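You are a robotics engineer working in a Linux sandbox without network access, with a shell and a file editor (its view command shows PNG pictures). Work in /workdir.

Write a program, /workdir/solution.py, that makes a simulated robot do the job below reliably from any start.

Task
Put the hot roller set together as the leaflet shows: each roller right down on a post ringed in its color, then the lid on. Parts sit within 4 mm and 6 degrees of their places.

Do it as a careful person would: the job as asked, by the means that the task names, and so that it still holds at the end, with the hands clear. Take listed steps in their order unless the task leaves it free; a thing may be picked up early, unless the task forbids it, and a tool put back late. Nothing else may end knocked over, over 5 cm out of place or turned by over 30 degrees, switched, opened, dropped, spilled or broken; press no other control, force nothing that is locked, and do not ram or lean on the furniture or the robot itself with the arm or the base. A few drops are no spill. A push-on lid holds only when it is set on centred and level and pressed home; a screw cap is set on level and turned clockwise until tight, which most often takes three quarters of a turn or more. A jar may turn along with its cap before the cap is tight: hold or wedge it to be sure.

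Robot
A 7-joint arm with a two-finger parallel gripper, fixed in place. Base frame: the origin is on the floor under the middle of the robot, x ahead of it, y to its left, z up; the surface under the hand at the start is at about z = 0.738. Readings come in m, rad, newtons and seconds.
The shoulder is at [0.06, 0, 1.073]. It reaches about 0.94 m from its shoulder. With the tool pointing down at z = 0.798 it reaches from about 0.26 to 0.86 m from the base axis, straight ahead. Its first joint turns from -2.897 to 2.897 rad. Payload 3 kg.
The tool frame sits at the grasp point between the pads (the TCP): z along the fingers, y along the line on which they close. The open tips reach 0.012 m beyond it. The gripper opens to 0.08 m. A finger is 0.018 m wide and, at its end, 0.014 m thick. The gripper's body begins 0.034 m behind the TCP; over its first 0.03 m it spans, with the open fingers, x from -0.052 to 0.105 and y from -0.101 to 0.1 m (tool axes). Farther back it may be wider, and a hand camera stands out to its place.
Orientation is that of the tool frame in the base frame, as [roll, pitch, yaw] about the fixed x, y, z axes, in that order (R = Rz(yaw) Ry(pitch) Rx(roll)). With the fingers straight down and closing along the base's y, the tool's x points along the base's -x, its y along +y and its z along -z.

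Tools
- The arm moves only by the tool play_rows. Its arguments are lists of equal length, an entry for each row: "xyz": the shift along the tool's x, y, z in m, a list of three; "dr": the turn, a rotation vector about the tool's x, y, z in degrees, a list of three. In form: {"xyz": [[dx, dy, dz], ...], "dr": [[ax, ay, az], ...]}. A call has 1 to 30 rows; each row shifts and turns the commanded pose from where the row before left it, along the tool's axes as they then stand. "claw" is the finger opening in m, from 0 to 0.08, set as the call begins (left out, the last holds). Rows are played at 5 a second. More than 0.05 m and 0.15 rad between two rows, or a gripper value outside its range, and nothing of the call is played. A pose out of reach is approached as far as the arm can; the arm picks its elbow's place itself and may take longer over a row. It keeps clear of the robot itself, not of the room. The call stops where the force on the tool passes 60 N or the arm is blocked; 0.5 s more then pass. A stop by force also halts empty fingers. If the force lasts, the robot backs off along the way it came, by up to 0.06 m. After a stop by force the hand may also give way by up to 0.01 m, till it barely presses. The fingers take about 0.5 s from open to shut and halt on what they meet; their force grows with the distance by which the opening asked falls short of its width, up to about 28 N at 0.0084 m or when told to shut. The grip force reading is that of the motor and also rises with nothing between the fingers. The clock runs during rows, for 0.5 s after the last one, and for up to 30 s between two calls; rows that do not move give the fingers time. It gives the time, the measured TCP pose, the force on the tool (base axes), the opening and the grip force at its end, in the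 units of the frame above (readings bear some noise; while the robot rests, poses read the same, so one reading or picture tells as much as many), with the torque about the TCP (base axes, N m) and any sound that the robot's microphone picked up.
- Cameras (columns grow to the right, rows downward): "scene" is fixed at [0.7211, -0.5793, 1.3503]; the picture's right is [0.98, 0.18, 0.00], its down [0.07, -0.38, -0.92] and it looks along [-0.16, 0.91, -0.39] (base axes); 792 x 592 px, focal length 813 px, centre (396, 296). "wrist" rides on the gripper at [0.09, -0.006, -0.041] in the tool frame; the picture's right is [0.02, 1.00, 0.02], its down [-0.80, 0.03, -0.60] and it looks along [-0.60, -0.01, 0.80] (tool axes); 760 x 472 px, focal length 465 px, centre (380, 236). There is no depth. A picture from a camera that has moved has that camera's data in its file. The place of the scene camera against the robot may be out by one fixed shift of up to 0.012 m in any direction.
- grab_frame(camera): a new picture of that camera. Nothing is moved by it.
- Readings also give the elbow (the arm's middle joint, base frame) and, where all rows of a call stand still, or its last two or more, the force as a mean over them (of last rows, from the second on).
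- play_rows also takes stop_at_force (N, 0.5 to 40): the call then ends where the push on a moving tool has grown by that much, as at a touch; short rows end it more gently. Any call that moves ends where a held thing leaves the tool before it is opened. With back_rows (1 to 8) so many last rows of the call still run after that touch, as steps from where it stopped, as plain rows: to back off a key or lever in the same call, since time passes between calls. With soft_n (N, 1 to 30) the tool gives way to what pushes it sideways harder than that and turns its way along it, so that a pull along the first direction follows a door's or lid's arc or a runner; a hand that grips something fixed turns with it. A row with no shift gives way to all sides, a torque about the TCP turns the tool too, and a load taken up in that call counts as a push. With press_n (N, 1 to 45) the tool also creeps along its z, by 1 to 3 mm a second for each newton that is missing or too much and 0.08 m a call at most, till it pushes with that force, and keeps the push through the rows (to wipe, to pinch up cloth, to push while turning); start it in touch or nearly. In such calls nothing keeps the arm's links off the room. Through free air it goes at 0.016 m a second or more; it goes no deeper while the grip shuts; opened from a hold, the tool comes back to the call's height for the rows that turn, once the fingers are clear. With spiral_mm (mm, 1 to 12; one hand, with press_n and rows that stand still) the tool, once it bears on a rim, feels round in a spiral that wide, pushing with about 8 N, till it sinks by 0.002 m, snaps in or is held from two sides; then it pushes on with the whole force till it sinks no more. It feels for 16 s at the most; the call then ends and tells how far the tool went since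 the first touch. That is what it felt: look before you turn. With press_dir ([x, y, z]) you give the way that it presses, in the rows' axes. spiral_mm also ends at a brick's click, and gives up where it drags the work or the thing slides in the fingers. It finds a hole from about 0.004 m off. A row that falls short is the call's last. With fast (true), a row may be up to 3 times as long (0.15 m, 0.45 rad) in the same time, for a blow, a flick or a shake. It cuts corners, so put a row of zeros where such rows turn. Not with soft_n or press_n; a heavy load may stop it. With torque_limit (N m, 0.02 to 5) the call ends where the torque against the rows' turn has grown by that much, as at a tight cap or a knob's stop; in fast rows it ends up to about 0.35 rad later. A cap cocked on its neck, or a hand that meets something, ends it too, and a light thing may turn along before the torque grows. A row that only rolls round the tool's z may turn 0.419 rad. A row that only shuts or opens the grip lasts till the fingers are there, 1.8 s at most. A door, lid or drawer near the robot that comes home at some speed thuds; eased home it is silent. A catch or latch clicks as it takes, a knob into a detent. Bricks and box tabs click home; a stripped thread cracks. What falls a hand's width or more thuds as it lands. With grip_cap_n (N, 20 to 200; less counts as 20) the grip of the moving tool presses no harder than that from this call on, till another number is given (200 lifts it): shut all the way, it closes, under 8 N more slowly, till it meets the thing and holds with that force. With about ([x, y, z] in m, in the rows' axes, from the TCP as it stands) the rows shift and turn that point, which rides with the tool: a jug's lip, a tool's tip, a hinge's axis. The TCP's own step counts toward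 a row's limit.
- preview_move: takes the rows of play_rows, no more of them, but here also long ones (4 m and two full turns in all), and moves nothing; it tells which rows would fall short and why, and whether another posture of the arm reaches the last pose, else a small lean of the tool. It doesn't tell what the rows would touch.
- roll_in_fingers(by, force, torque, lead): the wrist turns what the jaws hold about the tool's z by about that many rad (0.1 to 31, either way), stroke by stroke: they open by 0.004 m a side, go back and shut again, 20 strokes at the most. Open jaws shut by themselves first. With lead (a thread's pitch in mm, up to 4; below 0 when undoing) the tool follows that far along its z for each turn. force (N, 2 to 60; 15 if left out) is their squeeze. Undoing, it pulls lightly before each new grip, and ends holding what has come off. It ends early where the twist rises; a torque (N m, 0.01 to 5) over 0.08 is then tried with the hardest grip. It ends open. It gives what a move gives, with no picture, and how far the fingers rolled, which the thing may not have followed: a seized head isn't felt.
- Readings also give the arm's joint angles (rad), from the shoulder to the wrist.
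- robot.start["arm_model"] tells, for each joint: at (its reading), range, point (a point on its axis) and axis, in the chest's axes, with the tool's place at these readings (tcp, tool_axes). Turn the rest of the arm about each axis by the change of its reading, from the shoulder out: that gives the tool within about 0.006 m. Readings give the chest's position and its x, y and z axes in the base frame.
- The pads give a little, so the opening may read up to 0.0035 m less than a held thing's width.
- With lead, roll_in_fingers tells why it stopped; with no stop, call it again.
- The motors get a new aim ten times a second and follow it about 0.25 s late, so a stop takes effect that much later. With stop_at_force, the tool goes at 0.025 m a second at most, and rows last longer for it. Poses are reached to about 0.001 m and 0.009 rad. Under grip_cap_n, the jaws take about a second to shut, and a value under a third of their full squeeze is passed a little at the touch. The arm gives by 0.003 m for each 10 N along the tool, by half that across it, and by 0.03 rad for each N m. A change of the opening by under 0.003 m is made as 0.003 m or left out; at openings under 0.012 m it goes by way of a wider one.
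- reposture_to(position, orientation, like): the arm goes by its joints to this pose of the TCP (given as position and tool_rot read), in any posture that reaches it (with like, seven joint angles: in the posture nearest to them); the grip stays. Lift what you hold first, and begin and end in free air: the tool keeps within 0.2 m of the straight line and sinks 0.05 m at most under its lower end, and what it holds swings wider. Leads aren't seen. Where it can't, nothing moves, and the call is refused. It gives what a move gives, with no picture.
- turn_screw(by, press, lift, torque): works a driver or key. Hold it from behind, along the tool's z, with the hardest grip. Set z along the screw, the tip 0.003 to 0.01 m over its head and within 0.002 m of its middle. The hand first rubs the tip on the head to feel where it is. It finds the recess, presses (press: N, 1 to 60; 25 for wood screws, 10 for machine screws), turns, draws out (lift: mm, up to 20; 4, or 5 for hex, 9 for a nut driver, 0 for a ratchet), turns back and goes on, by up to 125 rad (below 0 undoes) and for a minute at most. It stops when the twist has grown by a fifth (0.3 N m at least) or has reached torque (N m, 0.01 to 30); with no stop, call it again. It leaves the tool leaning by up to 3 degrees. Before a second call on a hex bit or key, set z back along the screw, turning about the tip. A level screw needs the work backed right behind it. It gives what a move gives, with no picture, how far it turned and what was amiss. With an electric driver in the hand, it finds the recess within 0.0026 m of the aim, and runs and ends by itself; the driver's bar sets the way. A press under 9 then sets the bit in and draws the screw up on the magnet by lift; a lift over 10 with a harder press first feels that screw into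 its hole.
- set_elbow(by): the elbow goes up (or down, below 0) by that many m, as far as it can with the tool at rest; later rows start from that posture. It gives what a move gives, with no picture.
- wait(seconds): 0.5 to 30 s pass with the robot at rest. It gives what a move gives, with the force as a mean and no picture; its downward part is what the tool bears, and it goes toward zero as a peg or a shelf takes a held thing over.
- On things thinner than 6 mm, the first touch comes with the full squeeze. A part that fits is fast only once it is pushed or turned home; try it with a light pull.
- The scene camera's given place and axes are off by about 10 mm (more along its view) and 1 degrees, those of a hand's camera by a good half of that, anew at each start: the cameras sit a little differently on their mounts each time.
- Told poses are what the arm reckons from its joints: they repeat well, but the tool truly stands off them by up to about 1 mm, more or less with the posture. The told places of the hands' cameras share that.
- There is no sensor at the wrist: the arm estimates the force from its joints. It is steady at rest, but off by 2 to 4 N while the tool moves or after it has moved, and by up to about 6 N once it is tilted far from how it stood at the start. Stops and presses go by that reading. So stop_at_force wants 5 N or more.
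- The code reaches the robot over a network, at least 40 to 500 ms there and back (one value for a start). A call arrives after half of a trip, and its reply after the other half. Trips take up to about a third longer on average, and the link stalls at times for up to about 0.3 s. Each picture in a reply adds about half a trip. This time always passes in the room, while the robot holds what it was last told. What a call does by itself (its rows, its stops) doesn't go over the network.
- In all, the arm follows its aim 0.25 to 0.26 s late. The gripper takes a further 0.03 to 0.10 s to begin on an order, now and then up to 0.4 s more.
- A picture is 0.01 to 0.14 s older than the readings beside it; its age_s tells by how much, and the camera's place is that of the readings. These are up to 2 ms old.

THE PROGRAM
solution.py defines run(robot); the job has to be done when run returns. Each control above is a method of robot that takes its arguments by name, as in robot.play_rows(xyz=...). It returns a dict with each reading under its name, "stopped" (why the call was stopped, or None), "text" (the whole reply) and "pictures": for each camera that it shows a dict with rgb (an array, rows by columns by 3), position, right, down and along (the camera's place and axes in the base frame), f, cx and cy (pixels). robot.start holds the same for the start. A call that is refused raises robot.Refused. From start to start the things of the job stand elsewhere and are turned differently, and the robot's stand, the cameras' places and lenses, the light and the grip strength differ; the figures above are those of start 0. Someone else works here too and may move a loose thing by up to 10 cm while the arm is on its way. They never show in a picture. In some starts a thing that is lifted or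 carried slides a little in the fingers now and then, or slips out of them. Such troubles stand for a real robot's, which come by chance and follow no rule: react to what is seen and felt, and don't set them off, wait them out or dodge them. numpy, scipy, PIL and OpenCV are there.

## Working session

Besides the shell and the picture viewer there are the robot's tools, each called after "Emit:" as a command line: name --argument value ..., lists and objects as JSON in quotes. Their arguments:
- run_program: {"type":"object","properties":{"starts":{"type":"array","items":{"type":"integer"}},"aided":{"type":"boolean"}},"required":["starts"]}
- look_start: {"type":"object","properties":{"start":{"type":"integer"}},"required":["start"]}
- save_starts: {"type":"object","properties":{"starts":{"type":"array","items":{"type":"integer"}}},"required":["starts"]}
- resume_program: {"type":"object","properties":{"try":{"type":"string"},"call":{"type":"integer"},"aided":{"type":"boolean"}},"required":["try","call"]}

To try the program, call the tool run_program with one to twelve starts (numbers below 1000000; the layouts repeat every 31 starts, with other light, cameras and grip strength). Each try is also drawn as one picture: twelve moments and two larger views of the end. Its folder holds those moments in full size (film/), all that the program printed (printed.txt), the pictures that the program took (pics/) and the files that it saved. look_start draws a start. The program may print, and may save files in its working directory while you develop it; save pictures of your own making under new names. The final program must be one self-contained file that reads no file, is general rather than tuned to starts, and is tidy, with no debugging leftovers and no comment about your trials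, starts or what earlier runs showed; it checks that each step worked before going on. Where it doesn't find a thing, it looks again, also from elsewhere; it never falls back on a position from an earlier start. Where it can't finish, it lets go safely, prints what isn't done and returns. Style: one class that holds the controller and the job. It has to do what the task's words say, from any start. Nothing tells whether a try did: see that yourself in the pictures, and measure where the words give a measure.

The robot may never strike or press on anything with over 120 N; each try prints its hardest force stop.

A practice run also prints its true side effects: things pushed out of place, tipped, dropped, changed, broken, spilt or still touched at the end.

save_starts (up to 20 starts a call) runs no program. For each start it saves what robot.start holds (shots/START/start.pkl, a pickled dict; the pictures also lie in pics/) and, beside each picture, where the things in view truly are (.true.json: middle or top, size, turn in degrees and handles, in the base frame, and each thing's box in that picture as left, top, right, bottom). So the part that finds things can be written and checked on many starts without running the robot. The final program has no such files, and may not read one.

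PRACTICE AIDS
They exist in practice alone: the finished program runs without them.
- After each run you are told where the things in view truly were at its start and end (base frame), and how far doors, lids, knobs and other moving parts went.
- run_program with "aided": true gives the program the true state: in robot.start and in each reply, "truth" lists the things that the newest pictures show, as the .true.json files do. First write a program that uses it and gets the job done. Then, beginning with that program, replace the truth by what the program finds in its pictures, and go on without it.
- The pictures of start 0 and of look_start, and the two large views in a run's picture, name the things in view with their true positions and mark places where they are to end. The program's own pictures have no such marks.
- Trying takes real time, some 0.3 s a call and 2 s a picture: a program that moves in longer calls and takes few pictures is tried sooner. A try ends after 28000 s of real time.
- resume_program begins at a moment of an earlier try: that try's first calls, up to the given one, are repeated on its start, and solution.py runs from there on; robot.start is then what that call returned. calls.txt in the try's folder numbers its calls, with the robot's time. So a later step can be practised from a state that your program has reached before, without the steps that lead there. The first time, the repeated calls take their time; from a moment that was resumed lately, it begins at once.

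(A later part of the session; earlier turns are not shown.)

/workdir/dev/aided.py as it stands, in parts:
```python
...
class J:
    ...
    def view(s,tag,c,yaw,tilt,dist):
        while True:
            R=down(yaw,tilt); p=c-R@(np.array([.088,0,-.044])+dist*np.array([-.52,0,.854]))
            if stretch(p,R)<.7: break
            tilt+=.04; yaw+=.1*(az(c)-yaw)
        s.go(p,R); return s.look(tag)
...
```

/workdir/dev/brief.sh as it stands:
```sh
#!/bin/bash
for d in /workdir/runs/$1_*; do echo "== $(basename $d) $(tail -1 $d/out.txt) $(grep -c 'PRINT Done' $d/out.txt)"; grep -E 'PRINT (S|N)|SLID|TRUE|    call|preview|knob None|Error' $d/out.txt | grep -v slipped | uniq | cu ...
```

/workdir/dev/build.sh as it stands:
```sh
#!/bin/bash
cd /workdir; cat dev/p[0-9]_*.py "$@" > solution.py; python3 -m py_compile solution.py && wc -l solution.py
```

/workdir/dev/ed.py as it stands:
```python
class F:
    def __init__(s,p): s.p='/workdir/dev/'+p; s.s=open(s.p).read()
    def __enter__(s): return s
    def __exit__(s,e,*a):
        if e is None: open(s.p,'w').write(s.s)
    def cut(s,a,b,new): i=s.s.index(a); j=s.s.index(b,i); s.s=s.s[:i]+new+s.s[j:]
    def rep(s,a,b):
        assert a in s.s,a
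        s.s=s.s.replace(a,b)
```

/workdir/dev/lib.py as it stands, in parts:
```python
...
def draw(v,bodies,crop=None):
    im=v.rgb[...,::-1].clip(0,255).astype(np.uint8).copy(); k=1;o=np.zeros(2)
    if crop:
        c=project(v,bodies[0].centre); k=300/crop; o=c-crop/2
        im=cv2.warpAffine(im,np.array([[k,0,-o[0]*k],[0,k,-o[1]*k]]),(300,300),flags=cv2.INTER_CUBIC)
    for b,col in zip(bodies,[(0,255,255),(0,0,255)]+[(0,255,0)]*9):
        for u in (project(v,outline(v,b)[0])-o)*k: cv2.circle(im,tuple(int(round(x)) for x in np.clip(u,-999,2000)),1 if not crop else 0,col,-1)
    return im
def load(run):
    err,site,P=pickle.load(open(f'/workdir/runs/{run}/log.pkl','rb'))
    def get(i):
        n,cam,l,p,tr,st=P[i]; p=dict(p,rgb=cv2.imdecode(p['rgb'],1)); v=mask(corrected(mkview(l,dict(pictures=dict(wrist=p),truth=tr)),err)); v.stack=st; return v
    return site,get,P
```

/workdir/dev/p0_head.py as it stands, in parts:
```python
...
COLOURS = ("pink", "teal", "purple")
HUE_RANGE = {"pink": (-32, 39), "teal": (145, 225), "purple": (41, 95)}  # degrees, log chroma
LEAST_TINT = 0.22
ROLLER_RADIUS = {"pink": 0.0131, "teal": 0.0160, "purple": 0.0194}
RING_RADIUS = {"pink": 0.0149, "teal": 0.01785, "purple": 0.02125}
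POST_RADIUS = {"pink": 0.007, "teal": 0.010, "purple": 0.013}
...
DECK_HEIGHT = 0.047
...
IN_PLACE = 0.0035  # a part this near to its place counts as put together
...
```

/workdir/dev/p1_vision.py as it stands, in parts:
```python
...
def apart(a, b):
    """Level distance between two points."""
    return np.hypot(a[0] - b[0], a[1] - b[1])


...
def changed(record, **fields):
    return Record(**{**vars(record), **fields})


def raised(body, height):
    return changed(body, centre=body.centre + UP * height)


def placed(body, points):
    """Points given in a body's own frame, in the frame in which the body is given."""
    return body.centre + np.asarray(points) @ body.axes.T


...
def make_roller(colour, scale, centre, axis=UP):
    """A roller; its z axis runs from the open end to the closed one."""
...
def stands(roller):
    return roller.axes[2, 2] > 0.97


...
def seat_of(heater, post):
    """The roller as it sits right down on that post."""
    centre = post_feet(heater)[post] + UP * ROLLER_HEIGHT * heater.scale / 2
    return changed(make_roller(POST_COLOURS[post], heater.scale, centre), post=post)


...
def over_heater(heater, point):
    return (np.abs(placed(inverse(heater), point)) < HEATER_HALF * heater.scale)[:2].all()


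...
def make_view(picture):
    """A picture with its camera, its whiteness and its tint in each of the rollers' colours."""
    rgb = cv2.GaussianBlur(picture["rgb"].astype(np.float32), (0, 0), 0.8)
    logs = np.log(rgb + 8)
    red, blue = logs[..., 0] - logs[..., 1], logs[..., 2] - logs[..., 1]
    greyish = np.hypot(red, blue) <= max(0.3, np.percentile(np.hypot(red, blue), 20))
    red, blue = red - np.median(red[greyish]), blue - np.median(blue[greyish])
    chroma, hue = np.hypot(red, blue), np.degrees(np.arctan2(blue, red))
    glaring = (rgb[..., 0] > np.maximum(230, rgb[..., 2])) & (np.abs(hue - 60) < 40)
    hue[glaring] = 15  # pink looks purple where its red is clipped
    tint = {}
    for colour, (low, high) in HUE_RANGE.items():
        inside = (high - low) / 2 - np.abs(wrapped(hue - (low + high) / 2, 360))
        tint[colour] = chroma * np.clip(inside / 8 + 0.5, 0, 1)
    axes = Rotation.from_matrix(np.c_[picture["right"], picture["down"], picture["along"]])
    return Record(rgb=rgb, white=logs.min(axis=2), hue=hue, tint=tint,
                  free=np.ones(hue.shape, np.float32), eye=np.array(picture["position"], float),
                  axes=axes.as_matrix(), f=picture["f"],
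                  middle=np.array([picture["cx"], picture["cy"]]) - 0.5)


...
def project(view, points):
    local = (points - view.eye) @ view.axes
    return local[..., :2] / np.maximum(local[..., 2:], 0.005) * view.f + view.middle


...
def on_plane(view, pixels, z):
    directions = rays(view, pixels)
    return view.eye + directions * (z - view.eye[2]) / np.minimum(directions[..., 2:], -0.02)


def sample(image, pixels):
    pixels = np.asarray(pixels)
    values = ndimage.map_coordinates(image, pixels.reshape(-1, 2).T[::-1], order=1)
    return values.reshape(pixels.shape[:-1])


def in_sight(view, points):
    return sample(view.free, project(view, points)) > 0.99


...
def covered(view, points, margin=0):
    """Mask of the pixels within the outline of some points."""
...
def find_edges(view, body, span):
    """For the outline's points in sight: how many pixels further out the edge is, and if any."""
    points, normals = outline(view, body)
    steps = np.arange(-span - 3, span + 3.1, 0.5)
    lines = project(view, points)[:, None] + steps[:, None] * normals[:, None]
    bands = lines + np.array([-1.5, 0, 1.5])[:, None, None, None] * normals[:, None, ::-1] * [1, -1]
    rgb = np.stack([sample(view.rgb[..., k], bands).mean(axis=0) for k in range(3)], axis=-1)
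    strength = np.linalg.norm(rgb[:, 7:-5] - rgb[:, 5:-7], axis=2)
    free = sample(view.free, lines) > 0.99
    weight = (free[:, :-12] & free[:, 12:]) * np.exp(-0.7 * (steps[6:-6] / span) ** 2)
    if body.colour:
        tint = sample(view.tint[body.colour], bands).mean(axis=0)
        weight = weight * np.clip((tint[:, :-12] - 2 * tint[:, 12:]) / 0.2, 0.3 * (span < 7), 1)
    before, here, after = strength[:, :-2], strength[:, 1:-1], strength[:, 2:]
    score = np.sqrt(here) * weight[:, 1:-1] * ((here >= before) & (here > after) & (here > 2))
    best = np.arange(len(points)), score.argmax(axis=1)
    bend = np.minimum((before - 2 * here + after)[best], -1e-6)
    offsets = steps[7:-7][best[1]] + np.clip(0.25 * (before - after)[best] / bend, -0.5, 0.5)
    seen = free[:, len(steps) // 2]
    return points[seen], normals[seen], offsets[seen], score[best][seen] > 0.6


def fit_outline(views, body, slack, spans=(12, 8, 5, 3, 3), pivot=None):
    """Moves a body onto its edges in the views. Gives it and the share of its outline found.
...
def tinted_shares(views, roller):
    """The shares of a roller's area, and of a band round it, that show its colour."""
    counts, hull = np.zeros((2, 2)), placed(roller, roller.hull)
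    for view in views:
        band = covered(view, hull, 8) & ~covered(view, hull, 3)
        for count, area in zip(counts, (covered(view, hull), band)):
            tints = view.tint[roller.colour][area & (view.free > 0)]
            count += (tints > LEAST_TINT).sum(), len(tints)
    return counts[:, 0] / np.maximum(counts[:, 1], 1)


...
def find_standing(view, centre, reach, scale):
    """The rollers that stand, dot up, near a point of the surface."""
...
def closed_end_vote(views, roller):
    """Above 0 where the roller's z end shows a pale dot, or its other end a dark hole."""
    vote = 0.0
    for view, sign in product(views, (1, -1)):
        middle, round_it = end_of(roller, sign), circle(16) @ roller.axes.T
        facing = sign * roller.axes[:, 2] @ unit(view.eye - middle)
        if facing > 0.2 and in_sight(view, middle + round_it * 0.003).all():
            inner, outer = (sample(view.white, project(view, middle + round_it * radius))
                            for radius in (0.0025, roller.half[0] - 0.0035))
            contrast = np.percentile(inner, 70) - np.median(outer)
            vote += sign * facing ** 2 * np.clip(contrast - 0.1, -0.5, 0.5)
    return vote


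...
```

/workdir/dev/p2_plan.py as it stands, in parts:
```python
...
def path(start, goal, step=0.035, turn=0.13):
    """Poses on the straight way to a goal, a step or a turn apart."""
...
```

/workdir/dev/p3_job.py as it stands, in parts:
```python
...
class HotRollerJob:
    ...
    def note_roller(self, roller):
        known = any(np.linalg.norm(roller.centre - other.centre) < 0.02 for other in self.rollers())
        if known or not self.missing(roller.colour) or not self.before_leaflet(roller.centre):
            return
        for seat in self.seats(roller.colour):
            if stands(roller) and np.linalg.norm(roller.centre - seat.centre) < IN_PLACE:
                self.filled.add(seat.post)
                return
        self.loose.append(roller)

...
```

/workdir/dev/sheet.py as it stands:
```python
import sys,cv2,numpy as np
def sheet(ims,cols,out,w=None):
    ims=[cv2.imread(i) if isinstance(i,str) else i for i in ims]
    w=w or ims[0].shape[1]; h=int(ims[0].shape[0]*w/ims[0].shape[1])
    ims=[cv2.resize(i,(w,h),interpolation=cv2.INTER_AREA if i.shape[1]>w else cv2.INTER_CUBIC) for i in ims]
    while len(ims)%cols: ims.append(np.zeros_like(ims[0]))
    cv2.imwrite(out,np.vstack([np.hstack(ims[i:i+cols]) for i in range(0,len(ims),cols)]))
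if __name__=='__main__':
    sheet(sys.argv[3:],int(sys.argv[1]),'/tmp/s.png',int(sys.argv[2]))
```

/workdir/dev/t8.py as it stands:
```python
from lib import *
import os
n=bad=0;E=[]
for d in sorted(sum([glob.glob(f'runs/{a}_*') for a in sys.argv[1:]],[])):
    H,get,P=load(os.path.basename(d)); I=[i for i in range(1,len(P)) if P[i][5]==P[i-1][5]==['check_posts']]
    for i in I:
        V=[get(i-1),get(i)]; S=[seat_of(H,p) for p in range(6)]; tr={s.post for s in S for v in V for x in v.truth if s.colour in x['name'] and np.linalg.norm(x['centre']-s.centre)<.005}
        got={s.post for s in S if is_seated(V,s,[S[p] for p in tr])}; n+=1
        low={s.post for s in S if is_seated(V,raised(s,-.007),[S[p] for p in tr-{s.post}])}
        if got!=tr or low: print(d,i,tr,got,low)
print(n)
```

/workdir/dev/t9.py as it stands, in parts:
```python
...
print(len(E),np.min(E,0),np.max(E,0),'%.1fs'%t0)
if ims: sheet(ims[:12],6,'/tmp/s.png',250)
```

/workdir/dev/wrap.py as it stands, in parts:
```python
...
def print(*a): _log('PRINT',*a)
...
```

```bash
cd /workdir && cat > dev/t10.py <<'E'
from lib import *
import os
# find_standing and confirm on logged views
tot=miss=0;E=[]
for d in sorted(sum([glob.glob(f'runs/{a}_*') for a in sys.argv[1:]],[])):
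    H,get,P=load(os.path.basename(d)); floor=H.centre[2]-DECK_HEIGHT*H.scale; m={}; fp=[]
    for i in [i for i in range(1,len(P)) if P[i][5]==['locate_rollers']][:8]:
        v=get(i); c=on_plane(v,v.middle,floor); R=[r for r in find_standing(v,c,.25,H.scale) if not over_heater(H,r.centre)]
        T=[t for t in v.truth if 'roller' in t['name'] and any(c in t['name'] for c in COLOURS) and t['tilt']<3 and t['centre'][2]<floor+.04]
        for t in T:
            q=make_roller([c for c in COLOURS if c in t['name']][0],H.scale,np.array(t['centre']))
            if in_sight(v,placed(q,q.hull)).all() and abs(q.centre-c)[:2].max()<.24:
                tot+=1; g=[r for r in R if r.colour==q.colour and apart(r.centre,q.centre)<.006]
                if g: E.append(g[0].centre-q.centre)
                else: miss+=1; m.setdefault(q.colour,[]).append(i)
        fp+=[(i,r.colour) for r in R if not any(r.colour in t['name'] and apart(r.centre,t['centre'])<.006 for t in T)]
    if m or fp: print(d,m,'FP',fp)
print(tot,miss,np.std(E,axis=0)*1000,np.abs(E).max(axis=0)*1000)
E
python3 dev/t10.py 012 008
cat > /tmp/e.py <<'E'
import sys; sys.path.insert(0,'dev')
from ed import F
with F('p1_vision.py') as f:
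    f.rep('''    glaring = (rgb[..., 0] > np.maximum(230, rgb[..., 2])) & (np.abs(hue - 60) < 40)
    hue[glaring] = 15  # pink looks purple where its red is clipped
''','''    hue[(rgb[..., 0] > GLARE) & (np.abs(hue - 60) < 40)] = 15  # clipped pink looks purple
    glare = np.float32((rgb.max(axis=2) > GLARE) & (chroma < LEAST_TINT))
''')
    f.rep('''hue=hue, tint=tint,
''','''hue=hue, tint=tint, glare=glare,
''')
    f.rep('''    """The shares of a roller's area, and of a band round it, that show its colour."""
''','''    """The shares of a roller's area, and of a band round it, that show its colour.

    Glare on the roller hides the colour and counts half.
    """
''')
    f.rep('''        for count, area in zip(counts, (covered(view, hull), band)):
            tints = view.tint[roller.colour][area & (view.free > 0)]
            count += (tints > LEAST_TINT).sum(), len(tints)
''','''        inside = covered(view, hull)
        tinted = (view.tint[roller.colour] > LEAST_TINT) + 0.5 * view.glare * inside
        for count, area in zip(counts, np.array([inside, band]) & (view.free > 0)):
            count += tinted[area].sum(), area.sum()
''')
    f.rep('''            contrast = np.percentile(inner, 70) - np.median(outer)
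''','''            contrast = np.percentile(inner, 70) - np.median(outer)
            contrast += 0.3 * sample(view.glare, project(view, middle + round_it * 0.0025)).mean()
''')
with F('p0_head.py') as f:
    f.rep('LEAST_TINT = 0.22\n','LEAST_TINT = 0.22\nGLARE = 215  # from this brightness on, colours wash out\n')
with F('p3_job.py') as f:
    f.rep('''            if stands(roller) and np.linalg.norm(roller.centre - seat.centre) < IN_PLACE:
''','''            off = max(apart(roller.centre, seat.centre), roller.centre[2] - seat.centre[2])
            if stands(roller) and off < IN_PLACE:
''')
E
python3 /tmp/e.py; python3 dev/t10.py 012 008; python3 dev/t8.py 012 008 | cut -c1-100 | tail -20
```

```text
runs/012_start100 {'pink': [7]} FP []
runs/012_start104 {'pink': [7, 8, 12, 17], 'teal': [13]} FP []
417 6 [1.  0.7 1. ] [2.8 3.3 3.6]
runs/012_start100 {'pink': [7]} FP []
runs/012_start104 {'pink': [7, 8], 'teal': [13]} FP []
417 4 [1.  0.7 1. ] [2.8 3.3 3.6]
runs/012_start104 243 {1} {1} {1}
runs/012_start104 362 {0, 1} {0} set()
runs/012_start104 488 {0, 1} {0} set()
runs/012_start104 489 {0, 1} {0} set()
runs/012_start104 520 {0, 1} {0} set()
runs/012_start104 521 {0, 1} {0, 1} {1}
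runs/012_start104 580 {0, 1} {0} set()
runs/012_start104 605 {0, 1} {0} {1}
runs/012_start104 613 {0, 1, 2} {0, 2} set()
runs/012_start104 614 {0, 1, 2} {0, 2} {1}
runs/012_start104 647 {0, 1, 2} {0, 2} set()
runs/012_start104 685 {0, 1, 2} {0, 2} set()
runs/012_start104 686 {0, 1, 2} {0, 2} {1}
runs/012_start104 755 {1, 2} {2} set()
runs/012_start104 803 {1, 2} {2} set()
runs/012_start104 804 {1, 2} {2} {1}
runs/012_start104 913 {1, 2} {2} set()
runs/012_start104 914 {1, 2} {2} {1}
runs/012_start104 1013 {1, 2} {2} set()
266
```

```bash
cd /workdir && cat > /tmp/a.py <<'E'
import sys; sys.path.insert(0,'dev')
from lib import *
site,get,P=load('012_start104')
ims=[];im2=[];s=seat_of(site,1)
for j in (362,605):
  vs=[get(j-1),get(j)]
  for h in (0,.006,.012):
    r,sh=fit_outline(vs,raised(s,h),[.003]*3+[1e-4]*3,(8,5,3)); print((r.centre-s.centre)*1000,sh,tinted_shares(vs,r)*100)
    if h==0: r0=r
  for v in vs:
    ims.append(draw(v,[s,r0],200))
    w=changed(v,rgb=np.dstack([v.tint['pink'],v.tint['teal'],v.tint['purple']])*500+v.glare[...,None]*50)
    im2.append(draw(w,[s],200))
sheet(ims+im2,4,'/tmp/s.png',300)
E
python3 /tmp/a.py
```

```text
[-2.2 -3.5  0.5] 0.5222222222222223 [66.1 10.6]
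[-2.4 -3.6  5.8] 0.5055555555555555 [63.2 11.4]
[-1.4 -0.5 10.7] 0.5833333333333334 [59.5 24.5]
[-1.9 -3.3  0.3] 0.5388888888888889 [65.4  8.3]
[-2.2 -3.6  5.4] 0.5166666666666667 [62.5  8.9]
[-2.1 -0.4 11.2] 0.6111111111111112 [58.9 19.2]
```

View /tmp/s.png

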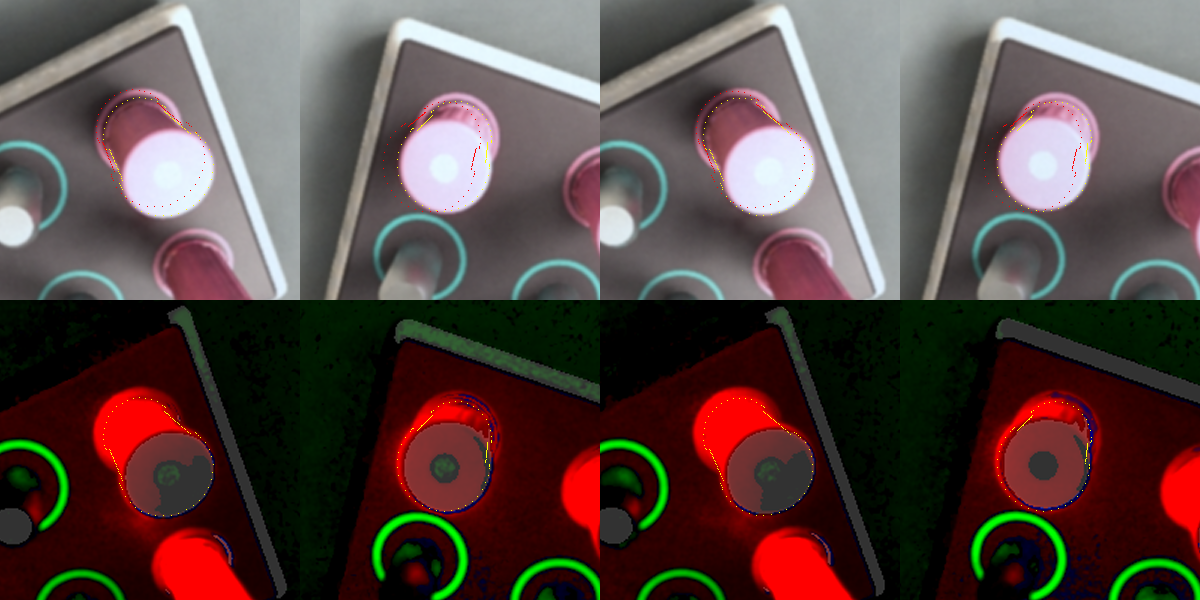

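```bash
cd /workdir && cat dev/t9.py; python3 dev/t9.py 010 011 | tail -4 | cut -c1-200; cat > /tmp/e.py <<'E'
import sys; sys.path.insert(0,'dev')
from ed import F
with F('p1_vision.py') as f:
    f.rep('''        tint = sample(view.tint[body.colour], bands).mean(axis=0)
        weight = weight * np.clip((tint[:, :-12] - 2 * tint[:, 12:]) / 0.2, 0.3 * (span < 7), 1)
''','''        tint, glare = (sample(image, bands).mean(axis=0)
                       for image in (view.tint[body.colour], view.glare))
        fading = np.maximum((tint[:, :-12] - 2 * tint[:, 12:]) / 0.2,
                            (glare[:, :-12] - glare[:, 12:]) * 0.5)
        weight = weight * np.clip(fading, 0.3 * (span < 7), 1)
''')
E
python3 /tmp/e.py; python3 dev/t10.py 012 008; python3 dev/t8.py 012 008 | cut -c1-100 | tail -20;  python3 dev/t9.py 010 011 | tail -4 | cut -c1-200
```

```text
from lib import *
import os,re
E=[];ims=[]
for d in sorted(sum([glob.glob(f'runs/{a}_*') for a in sys.argv[1:]],[])):
    H,get,P=load(os.path.basename(d))
    for m in list(re.finditer(r'/p(\d+) t\d+ inspect (\w+); \[(.*?)\]',open(d+'/out.txt').read()))[:12]:
        i=int(m[1]); c=m[2]; place=placed(H,np.array(m[3].split(),float)/1000)
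        if not all('inspect' in P[k][5] for k in range(i-2,i+1)): continue
        V=[get(k) for k in range(i-2,i+1)]; T={tuple(np.round(x['centre'],2)):x for v in V for x in v.truth if x['name'].endswith('roller')}.values()
        known=[make_roller(x['name'].split()[1],H.scale,np.array(x['centre'])) for x in T if x['tilt']<5]; F=[x for x in T if x['tilt']>=5 and c in x['name']]
        W=[without(v,known) for v in V]; t0=time.time(); r=fit_fallen(W,c,place,H.scale); t0=time.time()-t0
        if r is None:
            if any(apart(x['centre'],place)<.06 for x in F): 
                C=np.vstack([level_grid(place+UP*z,.068,.004) for z in np.arange(-.016,.11,.005)]); g=guess_fallen(W,c,guess_fallen(W,c,place,C,H.scale)[0].centre,C,H.scale)[0]; r,sh=fit_outline(W,g,[.01]*3+[.3,.3,1e-4],(15,12,8,5,3,3))
                print(d[5:],i,'miss %.2f'%sh,tinted_shares(W,r)*100,'%.3f'%closed_end_vote(W,r)); ims+=[draw(v,[r,g],220) for v in V]*(i in(34,54,17,53))
            continue
        x=min(F,key=lambda x:np.linalg.norm(x['centre']-r.centre),default=dict(centre=place,tilt=999))
        e=np.r_[(r.centre-x['centre'])*1000,np.degrees(np.arccos(r.axes[2,2]))-x['tilt'],fit_outline(W,r,[1e-5]*6,(3,))[1]*100,tinted_shares(W,r)*100,closed_end_vote(W,r)*100];E.append(e)
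        if abs(e[:3]).max()>2.5 or abs(e[3])>5: print(d[5:],i,e); ims+=[draw(v,[r],250) for v in V]
print(len(E),np.min(E,0),np.max(E,0),'%.1fs'%t0)
if ims: sheet(ims[:12],6,'/tmp/s.png',250)
011_start16 36 [ -0.4   1.9   0.  -10.2  97.8  94.9   0.  -15.1]
011_start8 28 [-59.3 -87.2  -1.8 -33.4  71.5  92.8  41.2   6.2]
011_start8 69 [ 329.7 -544.4   -7.4  -35.1   64.8   90.5   40.4   -0.3]
65 [ -59.3 -544.4   -7.4  -35.1   64.8   80.6    0.   -15.1] [329.7   2.2   0.6   0.4  99.6  96.6  41.2  26.2] 0.6s
runs/012_start100 {'pink': [7]} FP []
runs/012_start104 {'pink': [7, 8], 'teal': [13]} FP []
417 4 [1.  0.7 1. ] [2.8 3.3 3.6]
266
011_start16 36 [ -0.4   1.9   0.  -10.2  97.8  94.9   0.  -15.1]
011_start8 28 [-59.3 -87.2  -1.8 -33.4  71.5  92.8  41.2   6.2]
011_start8 69 [ 329.7 -544.4   -7.4  -35.1   64.8   90.5   40.4   -0.3]
65 [ -59.3 -544.4   -7.4  -35.1   64.8   80.6    0.   -15.1] [329.7   2.2   0.6   0.4  99.6  96.6  41.2  26.2] 0.7s
```

```bash
cd /workdir && dev/build.sh dev/wrap.py; df -h /workdir | tail -1
```

```text
1432 solution.py
/dev/vda        252G  6.1G   76G   8% /
```

Emit:
run_program --starts '[104,112,113,114,115,116,117,118,119,120,121,122]' --aided true

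```text
start 104: the program ran to its end; ended at 318 s after 173 calls; force stops 0; side effects: none; picture: runs/013_start104/film.png
truly, at the start (base frame, m): small pink roller middle [0.576, 0.271, 0.778], turned 125.0 degrees; small pink roller middle [0.749, 0.246, 0.778], turned -171.0 degrees; medium teal roller middle [0.792, 0.266, 0.778], turned 17.0 degrees; medium teal roller middle [0.641, 0.346, 0.778], turned 170.0 degrees; large purple roller middle [0.635, 0.194, 0.778], turned 155.0 degrees; large purple roller middle [0.717, 0.352, 0.778], turned 35.0 degrees; heater lid middle [0.39, 0.7, 0.796], turned -15.0 degrees
truly, at the end (base frame, m): small pink roller middle [0.479, 0.481, 0.826], turned 125.0 degrees; small pink roller middle [0.527, 0.519, 0.826], turned 174.0 degrees; medium teal roller middle [0.559, 0.48, 0.826], turned 1.0 degrees; medium teal roller middle [0.511, 0.44, 0.826], turned 110.0 degrees; large purple roller middle [0.548, 0.394, 0.826], turned 141.0 degrees; large purple roller middle [0.596, 0.433, 0.826], turned 4.0 degrees; heater lid middle [0.538, 0.455, 0.836], turned -51.0 degrees; roller heater middle [0.539, 0.455, 0.793], turned -51.0 degrees; roller board middle [0.546, 0.461, 0.743], turned -51.0 degrees; roller leaflet middle [0.756, 0.63, 0.873], turned -51.0 degrees

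start 112: the program ran to its end; ended at 250 s after 163 calls; force stops 0; side effects: none; picture: runs/013_start112/film.png
truly, at the start (base frame, m): small pink roller middle [0.486, 0.44, 0.767], turned 65.0 degrees; small pink roller middle [0.646, 0.408, 0.767], turned 126.0 degrees; medium teal roller middle [0.702, 0.484, 0.767], turned 35.0 degrees; medium teal roller middle [0.535, 0.491, 0.767], turned -179.0 degrees; large purple roller middle [0.565, 0.378, 0.767], turned -104.0 degrees; large purple roller middle [0.628, 0.543, 0.767], turned -47.0 degrees; heater lid middle [0.218, 0.761, 0.783], turned 48.0 degrees; roller heater middle [0.418, 0.611, 0.781], turned -44.0 degrees; roller board middle [0.425, 0.618, 0.734], turned -44.0 degrees
truly, at the end (base frame, m): small pink roller middle [0.399, 0.669, 0.811], turned 98.0 degrees; small pink roller middle [0.358, 0.629, 0.811], turned 170.0 degrees; medium teal roller middle [0.434, 0.636, 0.811], turned 46.0 degrees; medium teal roller middle [0.393, 0.594, 0.811], turned -164.0 degrees; large purple roller middle [0.433, 0.556, 0.811], turned -45.0 degrees; large purple roller middle [0.473, 0.597, 0.811], turned -2.0 degrees; heater lid middle [0.418, 0.611, 0.821], turned 136.0 degrees; roller heater middle [0.418, 0.611, 0.781], turned -44.0 degrees; roller board middle [0.425, 0.618, 0.734], turned -44.0 degrees; roller leaflet middle [0.567, 0.85, 0.864], turned -43.0 degrees

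start 113: the program ran to its end; ended at 481 s after 238 calls; force stops 0; side effects: none; picture: runs/013_start113/film.png
truly, at the start (base frame, m): small pink roller middle [0.561, 0.001, 0.774], turned -105.0 degrees; small pink roller middle [0.658, -0.148, 0.774], turned -73.0 degrees; medium teal roller middle [0.765, -0.1, 0.774], turned -35.0 degrees; medium teal roller middle [0.666, -0.034, 0.774], turned 97.0 degrees; large purple roller middle [0.571, -0.153, 0.774], turned -8.0 degrees; large purple roller middle [0.762, -0.039, 0.774], turned 99.0 degrees; heater lid middle [0.605, 0.416, 0.792], turned 141.0 degrees; coral towel middle [0.672, -0.397, 0.759], its own corners [[0.618, -0.289, 0.743], [0.592, -0.401, 0.744], [0.587, -0.521, 0.745], [0.652, -0.304, 0.78]], 29% lying open
truly, at the end (base frame, m): small pink roller middle [0.604, 0.191, 0.821], turned -75.0 degrees; small pink roller middle [0.664, 0.198, 0.821], turned -58.0 degrees; medium teal roller middle [0.67, 0.148, 0.821], turned -35.0 degrees; medium teal roller middle [0.609, 0.14, 0.821], turned 144.0 degrees; large purple roller middle [0.617, 0.082, 0.821], turned 52.0 degrees; large purple roller middle [0.677, 0.09, 0.821], turned 56.0 degrees; heater lid middle [0.64, 0.14, 0.831], turned 97.0 degrees; roller heater middle [0.64, 0.138, 0.789], turned -83.0 degrees; roller board middle [0.65, 0.14, 0.74], turned -83.0 degrees; roller leaflet middle [0.914, 0.213, 0.87], turned -83.0 degrees

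start 114: the program ran to its end; ended at 286 s after 163 calls; force stops 0; side effects: none; picture: runs/013_start114/film.png
truly, at the start (base frame, m): small pink roller middle [0.559, 0.056, 0.769], turned 47.0 degrees; small pink roller middle [0.661, -0.076, 0.769], turned 0.0 degrees; medium teal roller middle [0.742, -0.104, 0.769], turned 1.0 degrees; medium teal roller middle [0.646, 0.035, 0.769], turned -99.0 degrees; large purple roller middle [0.564, -0.097, 0.769], turned 46.0 degrees; large purple roller middle [0.733, 0.0, 0.769], turned -55.0 degrees; heater lid middle [0.643, 0.477, 0.786], turned 16.0 degrees; roller heater middle [0.634, 0.183, 0.784], turned -83.0 degrees; roller board middle [0.644, 0.185, 0.736], turned -83.0 degrees
truly, at the end (base frame, m): small pink roller middle [0.598, 0.234, 0.815], turned 77.0 degrees; small pink roller middle [0.657, 0.241, 0.815], turned -14.0 degrees; medium teal roller middle [0.663, 0.192, 0.815], turned 0.0 degrees; medium teal roller middle [0.604, 0.185, 0.815], turned -99.0 degrees; large purple roller middle [0.611, 0.129, 0.815], turned 106.0 degrees; large purple roller middle [0.67, 0.136, 0.815], turned -100.0 degrees; heater lid middle [0.634, 0.183, 0.824], turned 97.0 degrees; roller heater middle [0.634, 0.183, 0.784], turned -83.0 degrees; roller board middle [0.644, 0.185, 0.736], turned -83.0 degrees; roller leaflet middle [0.912, 0.217, 0.866], turned -83.0 degrees

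start 115: the program ran to its end; ended at 316 s after 172 calls; force stops 0; side effects: none; picture: runs/013_start115/film.png
truly, at the start (base frame, m): small pink roller middle [0.576, 0.012, 0.773], turned 32.0 degrees; small pink roller middle [0.705, -0.102, 0.773], turned -58.0 degrees; medium teal roller middle [0.761, -0.112, 0.773], turned -123.0 degrees; medium teal roller middle [0.685, 0.025, 0.773], turned -117.0 degrees; large purple roller middle [0.56, -0.11, 0.773], turned 77.0 degrees; large purple roller middle [0.765, 0.009, 0.773], turned -83.0 degrees; heater lid middle [0.632, 0.449, 0.791], turned 173.0 degrees; coral towel middle [0.66, -0.376, 0.758], its own corners [[0.615, -0.265, 0.742], [0.581, -0.374, 0.743], [0.565, -0.494, 0.744], [0.648, -0.283, 0.779]], 29% lying open
truly, at the end (base frame, m): small pink roller middle [0.639, 0.215, 0.821], turned 47.0 degrees; small pink roller middle [0.701, 0.217, 0.821], turned -89.0 degrees; medium teal roller middle [0.703, 0.166, 0.821], turned -123.0 degrees; medium teal roller middle [0.642, 0.164, 0.821], turned -148.0 degrees; large purple roller middle [0.644, 0.105, 0.821], turned 137.0 degrees; large purple roller middle [0.705, 0.108, 0.821], turned -113.0 degrees; heater lid middle [0.672, 0.159, 0.83], turned 92.0 degrees; roller heater middle [0.672, 0.16, 0.789], turned -88.0 degrees; roller board middle [0.682, 0.16, 0.739], turned -88.0 degrees; roller leaflet middle [0.949, 0.19, 0.869], turned -86.0 degrees

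start 116: the program ran to its end; ended at 289 s after 166 calls; force stops 0; side effects: none; picture: runs/013_start116/film.png
truly, at the start (base frame, m): small pink roller middle [0.585, 0.064, 0.771], turned 72.0 degrees; small pink roller middle [0.716, -0.109, 0.771], turned 151.0 degrees; medium teal roller middle [0.764, -0.066, 0.771], turned -121.0 degrees; medium teal roller middle [0.676, 0.021, 0.771], turned -37.0 degrees; large purple roller middle [0.583, -0.095, 0.771], turned -100.0 degrees; large purple roller middle [0.77, 0.021, 0.771], turned 96.0 degrees; heater lid middle [0.629, 0.417, 0.788], turned -10.0 degrees; coral towel middle [0.685, -0.337, 0.755], its own corners [[0.634, -0.228, 0.739], [0.606, -0.339, 0.74], [0.597, -0.459, 0.741], [0.668, -0.244, 0.776]], 29% lying open
truly, at the end (base frame, m): small pink roller middle [0.632, 0.253, 0.818], turned 101.0 degrees; small pink roller middle [0.693, 0.259, 0.818], turned 150.0 degrees; medium teal roller middle [0.697, 0.208, 0.818], turned 150.0 degrees; medium teal roller middle [0.637, 0.202, 0.818], turned -37.0 degrees; large purple roller middle [0.643, 0.143, 0.818], turned -40.0 degrees; large purple roller middle [0.703, 0.15, 0.818], turned 51.0 degrees; heater lid middle [0.668, 0.201, 0.828], turned -85.0 degrees; roller heater middle [0.668, 0.199, 0.786], turned -85.0 degrees; roller board middle [0.677, 0.2, 0.736], turned -85.0 degrees; roller leaflet middle [0.934, 0.189, 0.866], turned -84.0 degrees

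start 117: the program ran to its end; ended at 910 s after 457 calls; force stops 0; side effects: none; picture: runs/013_start117/film.png
truly, at the start (base frame, m): small pink roller middle [0.522, 0.399, 0.784], turned -154.0 degrees; small pink roller middle [0.7, 0.328, 0.784], turned -93.0 degrees; medium teal roller middle [0.784, 0.374, 0.784], turned 32.0 degrees; medium teal roller middle [0.624, 0.413, 0.784], turned -146.0 degrees; large purple roller middle [0.62, 0.307, 0.784], turned 18.0 degrees; large purple roller middle [0.653, 0.509, 0.784], turned 133.0 degrees; heater lid middle [0.315, 0.678, 0.802], turned 51.0 degrees
truly, at the end (base frame, m): small pink roller middle [0.426, 0.565, 0.832], turned -138.0 degrees; small pink roller middle [0.469, 0.608, 0.832], turned -94.0 degrees; medium teal roller middle [0.505, 0.573, 0.832], turned -120.0 degrees; medium teal roller middle [0.463, 0.529, 0.832], turned 168.0 degrees; large purple roller middle [0.505, 0.487, 0.832], turned -13.0 degrees; large purple roller middle [0.548, 0.53, 0.832], turned 104.0 degrees; heater lid middle [0.49, 0.545, 0.842], turned 136.0 degrees; roller heater middle [0.488, 0.546, 0.8], turned -44.0 degrees; roller board middle [0.495, 0.553, 0.75], turned -44.0 degrees; roller leaflet middle [0.663, 0.769, 0.879], turned -43.0 degrees

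start 118: the program ran to its end; ended at 389 s after 226 calls; force stops 0; side effects: none; picture: runs/013_start118/film.png
truly, at the start (base frame, m): small pink roller middle [0.599, -0.105, 0.782], turned -50.0 degrees; small pink roller middle [0.671, -0.2, 0.782], turned -39.0 degrees; medium teal roller middle [0.729, -0.226, 0.782], turned 72.0 degrees; medium teal roller middle [0.671, -0.089, 0.782], turned -154.0 degrees; large purple roller middle [0.587, -0.201, 0.782], turned -135.0 degrees; large purple roller middle [0.749, -0.076, 0.782], turned -113.0 degrees; heater lid middle [0.609, 0.306, 0.8], turned 9.0 degrees
truly, at the end (base frame, m): small pink roller middle [0.63, 0.131, 0.829], turned -50.0 degrees; small pink roller middle [0.69, 0.129, 0.829], turned -68.0 degrees; medium teal roller middle [0.689, 0.078, 0.829], turned 27.0 degrees; medium teal roller middle [0.628, 0.08, 0.829], turned -169.0 degrees; large purple roller middle [0.687, 0.02, 0.829], turned -165.0 degrees; large purple roller middle [0.626, 0.022, 0.829], turned 89.0 degrees; heater lid middle [0.658, 0.073, 0.838], turned 89.0 degrees; roller heater middle [0.658, 0.074, 0.797], turned -92.0 degrees; roller board middle [0.668, 0.074, 0.748], turned -92.0 degrees; roller leaflet middle [0.938, 0.006, 0.878], turned -92.0 degrees

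start 119: the program ran to its end; ended at 261 s after 163 calls; force stops 0; side effects: none; picture: runs/013_start119/film.png
truly, at the start (base frame, m): small pink roller middle [0.513, 0.309, 0.784], turned -87.0 degrees; small pink roller middle [0.7, 0.259, 0.784], turned -131.0 degrees; medium teal roller middle [0.786, 0.311, 0.784], turned 160.0 degrees; medium teal roller middle [0.616, 0.392, 0.784], turned 167.0 degrees; large purple roller middle [0.624, 0.183, 0.784], turned 166.0 degrees; large purple roller middle [0.695, 0.387, 0.784], turned -73.0 degrees; heater lid middle [0.313, 0.713, 0.801], turned -139.0 degrees; roller heater middle [0.497, 0.477, 0.799], turned -45.0 degrees; roller board middle [0.504, 0.484, 0.749], turned -45.0 degrees
truly, at the end (base frame, m): small pink roller middle [0.436, 0.497, 0.831], turned -45.0 degrees; small pink roller middle [0.479, 0.539, 0.831], turned -85.0 degrees; medium teal roller middle [0.472, 0.46, 0.831], turned -126.0 degrees; medium teal roller middle [0.515, 0.503, 0.831], turned 151.0 degrees; large purple roller middle [0.513, 0.418, 0.831], turned 151.0 degrees; large purple roller middle [0.556, 0.461, 0.831], turned -105.0 degrees; heater lid middle [0.497, 0.477, 0.841], turned 135.0 degrees; roller heater middle [0.497, 0.477, 0.799], turned -45.0 degrees; roller board middle [0.504, 0.484, 0.749], turned -45.0 degrees; roller leaflet middle [0.701, 0.676, 0.879], turned -45.0 degrees

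start 120: the program ran to its end; ended at 266 s after 163 calls; force stops 0; side effects: none; picture: runs/013_start120/film.png
truly, at the start (base frame, m): small pink roller middle [0.536, 0.343, 0.771], turned 154.0 degrees; small pink roller middle [0.667, 0.311, 0.771], turned -148.0 degrees; medium teal roller middle [0.767, 0.35, 0.771], turned -47.0 degrees; medium teal roller middle [0.604, 0.392, 0.771], turned 76.0 degrees; large purple roller middle [0.614, 0.275, 0.771], turned -144.0 degrees; large purple roller middle [0.661, 0.45, 0.771], turned 10.0 degrees; heater lid middle [0.299, 0.732, 0.789], turned 151.0 degrees; roller heater middle [0.502, 0.534, 0.786], turned -51.0 degrees; roller board middle [0.51, 0.54, 0.736], turned -51.0 degrees
truly, at the end (base frame, m): small pink roller middle [0.49, 0.598, 0.818], turned 136.0 degrees; small pink roller middle [0.443, 0.56, 0.818], turned -179.0 degrees; medium teal roller middle [0.523, 0.558, 0.818], turned 103.0 degrees; medium teal roller middle [0.474, 0.52, 0.818], turned 75.0 degrees; large purple roller middle [0.512, 0.473, 0.818], turned -173.0 degrees; large purple roller middle [0.56, 0.512, 0.818], turned -20.0 degrees; heater lid middle [0.503, 0.535, 0.828], turned 129.0 degrees; roller heater middle [0.502, 0.534, 0.786], turned -51.0 degrees; roller board middle [0.51, 0.54, 0.736], turned -51.0 degrees; roller leaflet middle [0.704, 0.726, 0.866], turned -54.0 degrees

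start 121: the program ran to its end; ended at 454 s after 232 calls; force stops 0; side effects: none; picture: runs/013_start121/film.png
truly, at the start (base frame, m): small pink roller middle [0.549, 0.057, 0.769], turned -129.0 degrees; small pink roller middle [0.684, -0.107, 0.769], turned 75.0 degrees; medium teal roller middle [0.748, -0.149, 0.769], turned -48.0 degrees; medium teal roller middle [0.679, 0.05, 0.769], turned -13.0 degrees; large purple roller middle [0.57, -0.075, 0.769], turned -41.0 degrees; large purple roller middle [0.783, -0.009, 0.769], turned 41.0 degrees; heater lid middle [0.627, 0.43, 0.786], turned 144.0 degrees; coral towel middle [0.638, -0.345, 0.754], its own corners [[0.593, -0.234, 0.738], [0.559, -0.343, 0.739], [0.544, -0.463, 0.74], [0.626, -0.252, 0.775]], 29% lying open; roller heater middle [0.649, 0.19, 0.783], turned -88.0 degrees
truly, at the end (base frame, m): small pink roller middle [0.617, 0.244, 0.814], turned -128.0 degrees; small pink roller middle [0.676, 0.246, 0.814], turned 45.0 degrees; medium teal roller middle [0.678, 0.197, 0.814], turned -78.0 degrees; medium teal roller middle [0.619, 0.195, 0.814], turned -163.0 degrees; large purple roller middle [0.622, 0.138, 0.814], turned 23.0 degrees; large purple roller middle [0.681, 0.141, 0.814], turned 86.0 degrees; heater lid middle [0.649, 0.189, 0.824], turned -88.0 degrees; roller heater middle [0.649, 0.19, 0.783], turned -88.0 degrees; roller board middle [0.658, 0.191, 0.735], turned -88.0 degrees; roller leaflet middle [0.928, 0.211, 0.865], turned -88.0 degrees

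start 122: the program ran to its end; ended at 282 s after 163 calls; force stops 0; side effects: none; picture: runs/013_start122/film.png
truly, at the start (base frame, m): small pink roller middle [0.533, 0.336, 0.775], turned 80.0 degrees; small pink roller middle [0.676, 0.328, 0.775], turned -125.0 degrees; medium teal roller middle [0.763, 0.361, 0.775], turned 48.0 degrees; medium teal roller middle [0.59, 0.422, 0.775], turned 55.0 degrees; large purple roller middle [0.602, 0.241, 0.775], turned 172.0 degrees; large purple roller middle [0.692, 0.437, 0.775], turned -170.0 degrees; heater lid middle [0.285, 0.68, 0.792], turned -155.0 degrees; roller heater middle [0.472, 0.511, 0.79], turned -42.0 degrees; roller board middle [0.479, 0.519, 0.74], turned -42.0 degrees
truly, at the end (base frame, m): small pink roller middle [0.409, 0.526, 0.822], turned 95.0 degrees; small pink roller middle [0.451, 0.572, 0.822], turned -155.0 degrees; medium teal roller middle [0.448, 0.493, 0.822], turned 48.0 degrees; medium teal roller middle [0.488, 0.538, 0.822], turned 56.0 degrees; large purple roller middle [0.492, 0.454, 0.822], turned -128.0 degrees; large purple roller middle [0.532, 0.499, 0.822], turned 160.0 degrees; heater lid middle [0.472, 0.511, 0.832], turned 138.0 degrees; roller heater middle [0.472, 0.511, 0.79], turned -42.0 degrees; roller board middle [0.479, 0.519, 0.74], turned -42.0 degrees; roller leaflet middle [0.628, 0.756, 0.87], turned -43.0 degrees
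```

```bash
cd /workdir && dev/brief.sh 013 12
```

```text
== 013_start104 cpu 21 time 318 calls 173 pics 52 1
== 013_start112 cpu 20 time 250 calls 163 pics 47 1
== 013_start113 cpu 31 time 480 calls 238 pics 77 1
PRINT Setback: it is no longer where it was seen.
== 013_start114 cpu 22 time 285 calls 163 pics 47 1
== 013_start115 cpu 22 time 316 calls 172 pics 51 1
159/p46 t288 check_hold SLID [-0.1  0.1  6.4] [ 0.  -0.1 -0. ] TRUE [0.8 0.  4.5] tilt 0
== 013_start116 cpu 22 time 289 calls 166 pics 48 1
== 013_start117 cpu 51 time 910 calls 457 pics 155 1
PRINT Setback: it is no longer where it was seen.
    call 288 585.5 row 12: the held thing left the tool; 0.0 {'heard': 'thud, thud'} ['put_on_heater', 'travel'] [ 193.9 -180.9  152.1]
    call 322 651.3 row 12: the held thing left the tool; 0.0 {'heard': 'thud'} ['put_on_heater', 'travel'] [  47.5 -221.2  151.8]
== 013_start118 cpu 31 time 388 calls 226 pics 72 1
PRINT Setback: it is no longer where it was seen.
== 013_start119 cpu 21 time 261 calls 163 pics 47 1
== 013_start120 cpu 20 time 266 calls 163 pics 47 1
150/p42 t244 check_hold SLID [0.1 0.1 5.2] [-0. -0.  0.] TRUE [0.8 0.2 4.4] tilt 0
== 013_start121 cpu 30 time 454 calls 232 pics 75 1
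PRINT Setback: it is no longer where it was seen.
219/p70 t428 check_hold SLID [0.  0.3 6.2] [-0.  -0.1  0. ] TRUE [ 0.3 -0.3  4.5] tilt 0
== 013_start122 cpu 20 time 282 calls 163 pics 47 1
150/p42 t255 check_hold SLID [-0.2 -0.3  7.4] [ 0.  -0.1 -0. ] TRUE [0.4 0.1 5.9] tilt 0
```

```bash
cd /workdir && grep -vE 'lower|check_posts|sight_knob' runs/013_start117/out.txt | cut -c1-230 | sed -n 2,60p
```

```text
15/p7 t30 locate_rollers teal [332.   85.8  30.8]; purple [260.7 -78.3  32.3]; teal [190.3   0.5  30.9]; purple [143.6  88.7  32.3]; pink [302.9  -7.7  32.4]; pink [127.  -81.3  31.3]
17/p7 t30 plan grip k0 [127.  -81.3  46.2] lean [-0. -0.] psi 34 cost 0.05; grip k0 [-57.6 -30.6  94.5] lean [0. 0.] psi 33 cost 0.08
21/p8 t41 pick [ 0.6  0.  14.8]; 23.9
35/p12 t65 locate_rollers teal [331.7  85.8  31.1]; purple [260.6 -78.1  32.8]; teal [190.1   1.6  29.7]; purple [143.6  89.3  32.1]; pink [303.3  -6.8  31.6]
37/p12 t65 plan grip k0 [303.3  -6.8  46.4] lean [-0. -0.] psi -27 cost 0.02; grip k0 [-57.6  30.6  94.5] lean [0. 0.] psi 34 cost 0.08
41/p13 t74 pick [ 0.4 -0.  14.4]; 24.2
55/p17 t101 locate_rollers teal [331.5  85.7  30.9]; purple [260.4 -78.1  32.4]; teal [190.    1.   30.6]; purple [143.3  89.3  31.9]
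57/p17 t101 plan grip k0 [190.    1.   45.4] lean [-0.  0.] psi 9 cost 0.02; grip k0 [ -6.2 -30.6  94.5] lean [0. 0.] psi 52 cost 0.09
61/p18 t111 pick [-0.6  0.  14.5]; 29.8
75/p22 t137 locate_rollers teal [331.9  85.7  31. ]; purple [260.5 -78.4  33.3]; purple [143.6  89.4  32. ]
77/p22 t137 plan grip k2 [331.6  84.7  45.8] lean [  0. -10.] psi 3 cost 0.04; grip k2 [-5.5 31.4 94.4] lean [  0. -10.] psi 128 cost 0.15
PRINT Setback: it is no longer where it was seen.
95/p30 t170 inspect teal; [239.6 123.2 -28. ]
95/p30 t170 locate_rollers purple [260.6 -78.1  32.6]; purple [143.5  89.6  31.9]; teal [240.9 124.   16.1] axis [-91.4  40.5   0.1]
103/p34 t188 locate_lid knob [-216.3  -26.7   89.1] yaw -84.7; False
103/p34 t188 plan None
103/p34 t188 plan None
105/p34 t188 plan grip k52 [254.7 116.2  21.9] lean [-15.  -0.] psi 78 cost 1.46; grip k52 [ 184.2 -200.    16.3] lean [-0.  0.] psi -78 cost 0.24
109/p35 t200 pick [-15.5  -0.    6.5]; 28.5
116/p36 t221 set_down 
130/p43 t250 inspect teal; [ 199.5 -206.5  -28. ]
130/p43 t250 locate_rollers purple [260.4 -78.5  32.4]; purple [143.2  90.6  31. ]; teal [ 199.5 -202.    10. ] axis [100.   -0.2   2. ]
138/p47 t267 locate_lid knob [-216.5  -26.5   89. ] yaw -84.8; False
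138/p47 t267 plan None
138/p47 t267 plan None
140/p47 t267 plan grip k9 [ 206.2 -202.1   15.8] lean [  0.  -21.2] psi -75 cost 0.18; grip k9 [ 206.8 -200.    16. ] lean [  0. -20.] psi -75 cost 0.17
144/p48 t280 pick [ 7.5 -0.   3.8]; 29.1
151/p49 t296 set_down 
    reposture 159 [1.075, -0.272, -0.623, 2.505, -0.206, 0.871, -0.546] [0.445, -0.22, 0.003, 2.506, 0.003, 0.857, -0.703] 2.0 None [ 0.   0.3 -0.3]
166/p56 t326 inspect teal; [ 199.6 -200.7  -28. ]
166/p56 t326 locate_rollers purple [260.7 -78.6  32.5]; purple [143.5  90.4  31. ]; teal [ 199.2 -195.4   10. ] axis [100.    0.1   2. ]
174/p60 t344 locate_lid knob [-216.3  -26.7   88.9] yaw -84.8; False
174/p60 t344 plan None
174/p60 t344 plan None
176/p60 t344 plan grip k9 [ 205.9 -195.4   15.8] lean [ -0.  -21.1] psi -75 cost 0.18; grip k9 [ 206.8 -200.    16. ] lean [  0. -20.] psi -75 cost 0.17
180/p61 t356 pick [8.4 0.  3.2]; 28.5
187/p62 t373 set_down 
201/p69 t402 inspect teal; [ 199.1 -203.4  -28. ]
201/p69 t402 locate_rollers purple [260.5 -78.1  32.6]; purple [143.3  90.9  31.1]; teal [ 198.8 -198.6   10.2] axis [100.   -0.1   0.9]
209/p73 t419 locate_lid knob [-216.5  -26.5   89.2] yaw -84.8; False
209/p73 t419 plan None
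209/p73 t419 plan None
211/p73 t419 plan grip k9 [ 205.6 -198.6   15.9] lean [ -0.  -20.5] psi -75 cost 0.17; grip k9 [ 206.8 -200.    16. ] lean [  0. -20.] psi -75 cost 0.17
215/p74 t431 pick [ 8.5 -0.   4.3]; 28.5
222/p75 t448 set_down 
    reposture 230 [1.082, -0.274, -0.632, 2.51, -0.211, 0.859, -0.539] [0.445, -0.223, 0.002, 2.513, 0.003, 0.845, -0.703] 2.0 None [-0.3 -0.2  0.2]
237/p82 t478 inspect teal; [ 200.  -206.4  -28. ]
237/p82 t478 locate_rollers purple [260.8 -78.2  32. ]; purple [143.5  90.2  31.2]; teal [ 200.  -201.6   10.1] axis [100.   -1.5   0.9]
245/p86 t496 locate_lid knob [-216.3  -26.7   89.2] yaw -84.8; False
245/p86 t496 plan None
245/p86 t496 plan None
247/p86 t496 plan grip k9 [ 206.8 -201.7   15.8] lean [ -0.  -20.5] psi -76 cost 0.17; grip k9 [ 206.8 -200.    16. ] lean [  0. -20.] psi -75 cost 0.17
251/p87 t508 pick [8.2 0.  3.4]; 28.5
258/p88 t525 set_down 
272/p95 t553 inspect teal; [ 199.2 -216.6  -28. ]
272/p95 t553 locate_rollers purple [260.5 -78.6  32.7]; purple [143.4  90.3  31.2]; teal [ 199.5 -212.3   10.1] axis [100.   -0.7   1.7]
280/p99 t570 locate_lid knob [-216.5  -26.6   88.9] yaw -84.8; False
282/p99 t570 plan grip k27 [ 222.  -212.5   14.7] lean [-0. 44.] psi -74 cost 0.87; grip k27 [ -2.1  31.7 102.3] lean [  0. -45.] psi 98 cost 1.07
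286/p100 t582 pick [12.1  0.  19.1]; 31.0
```

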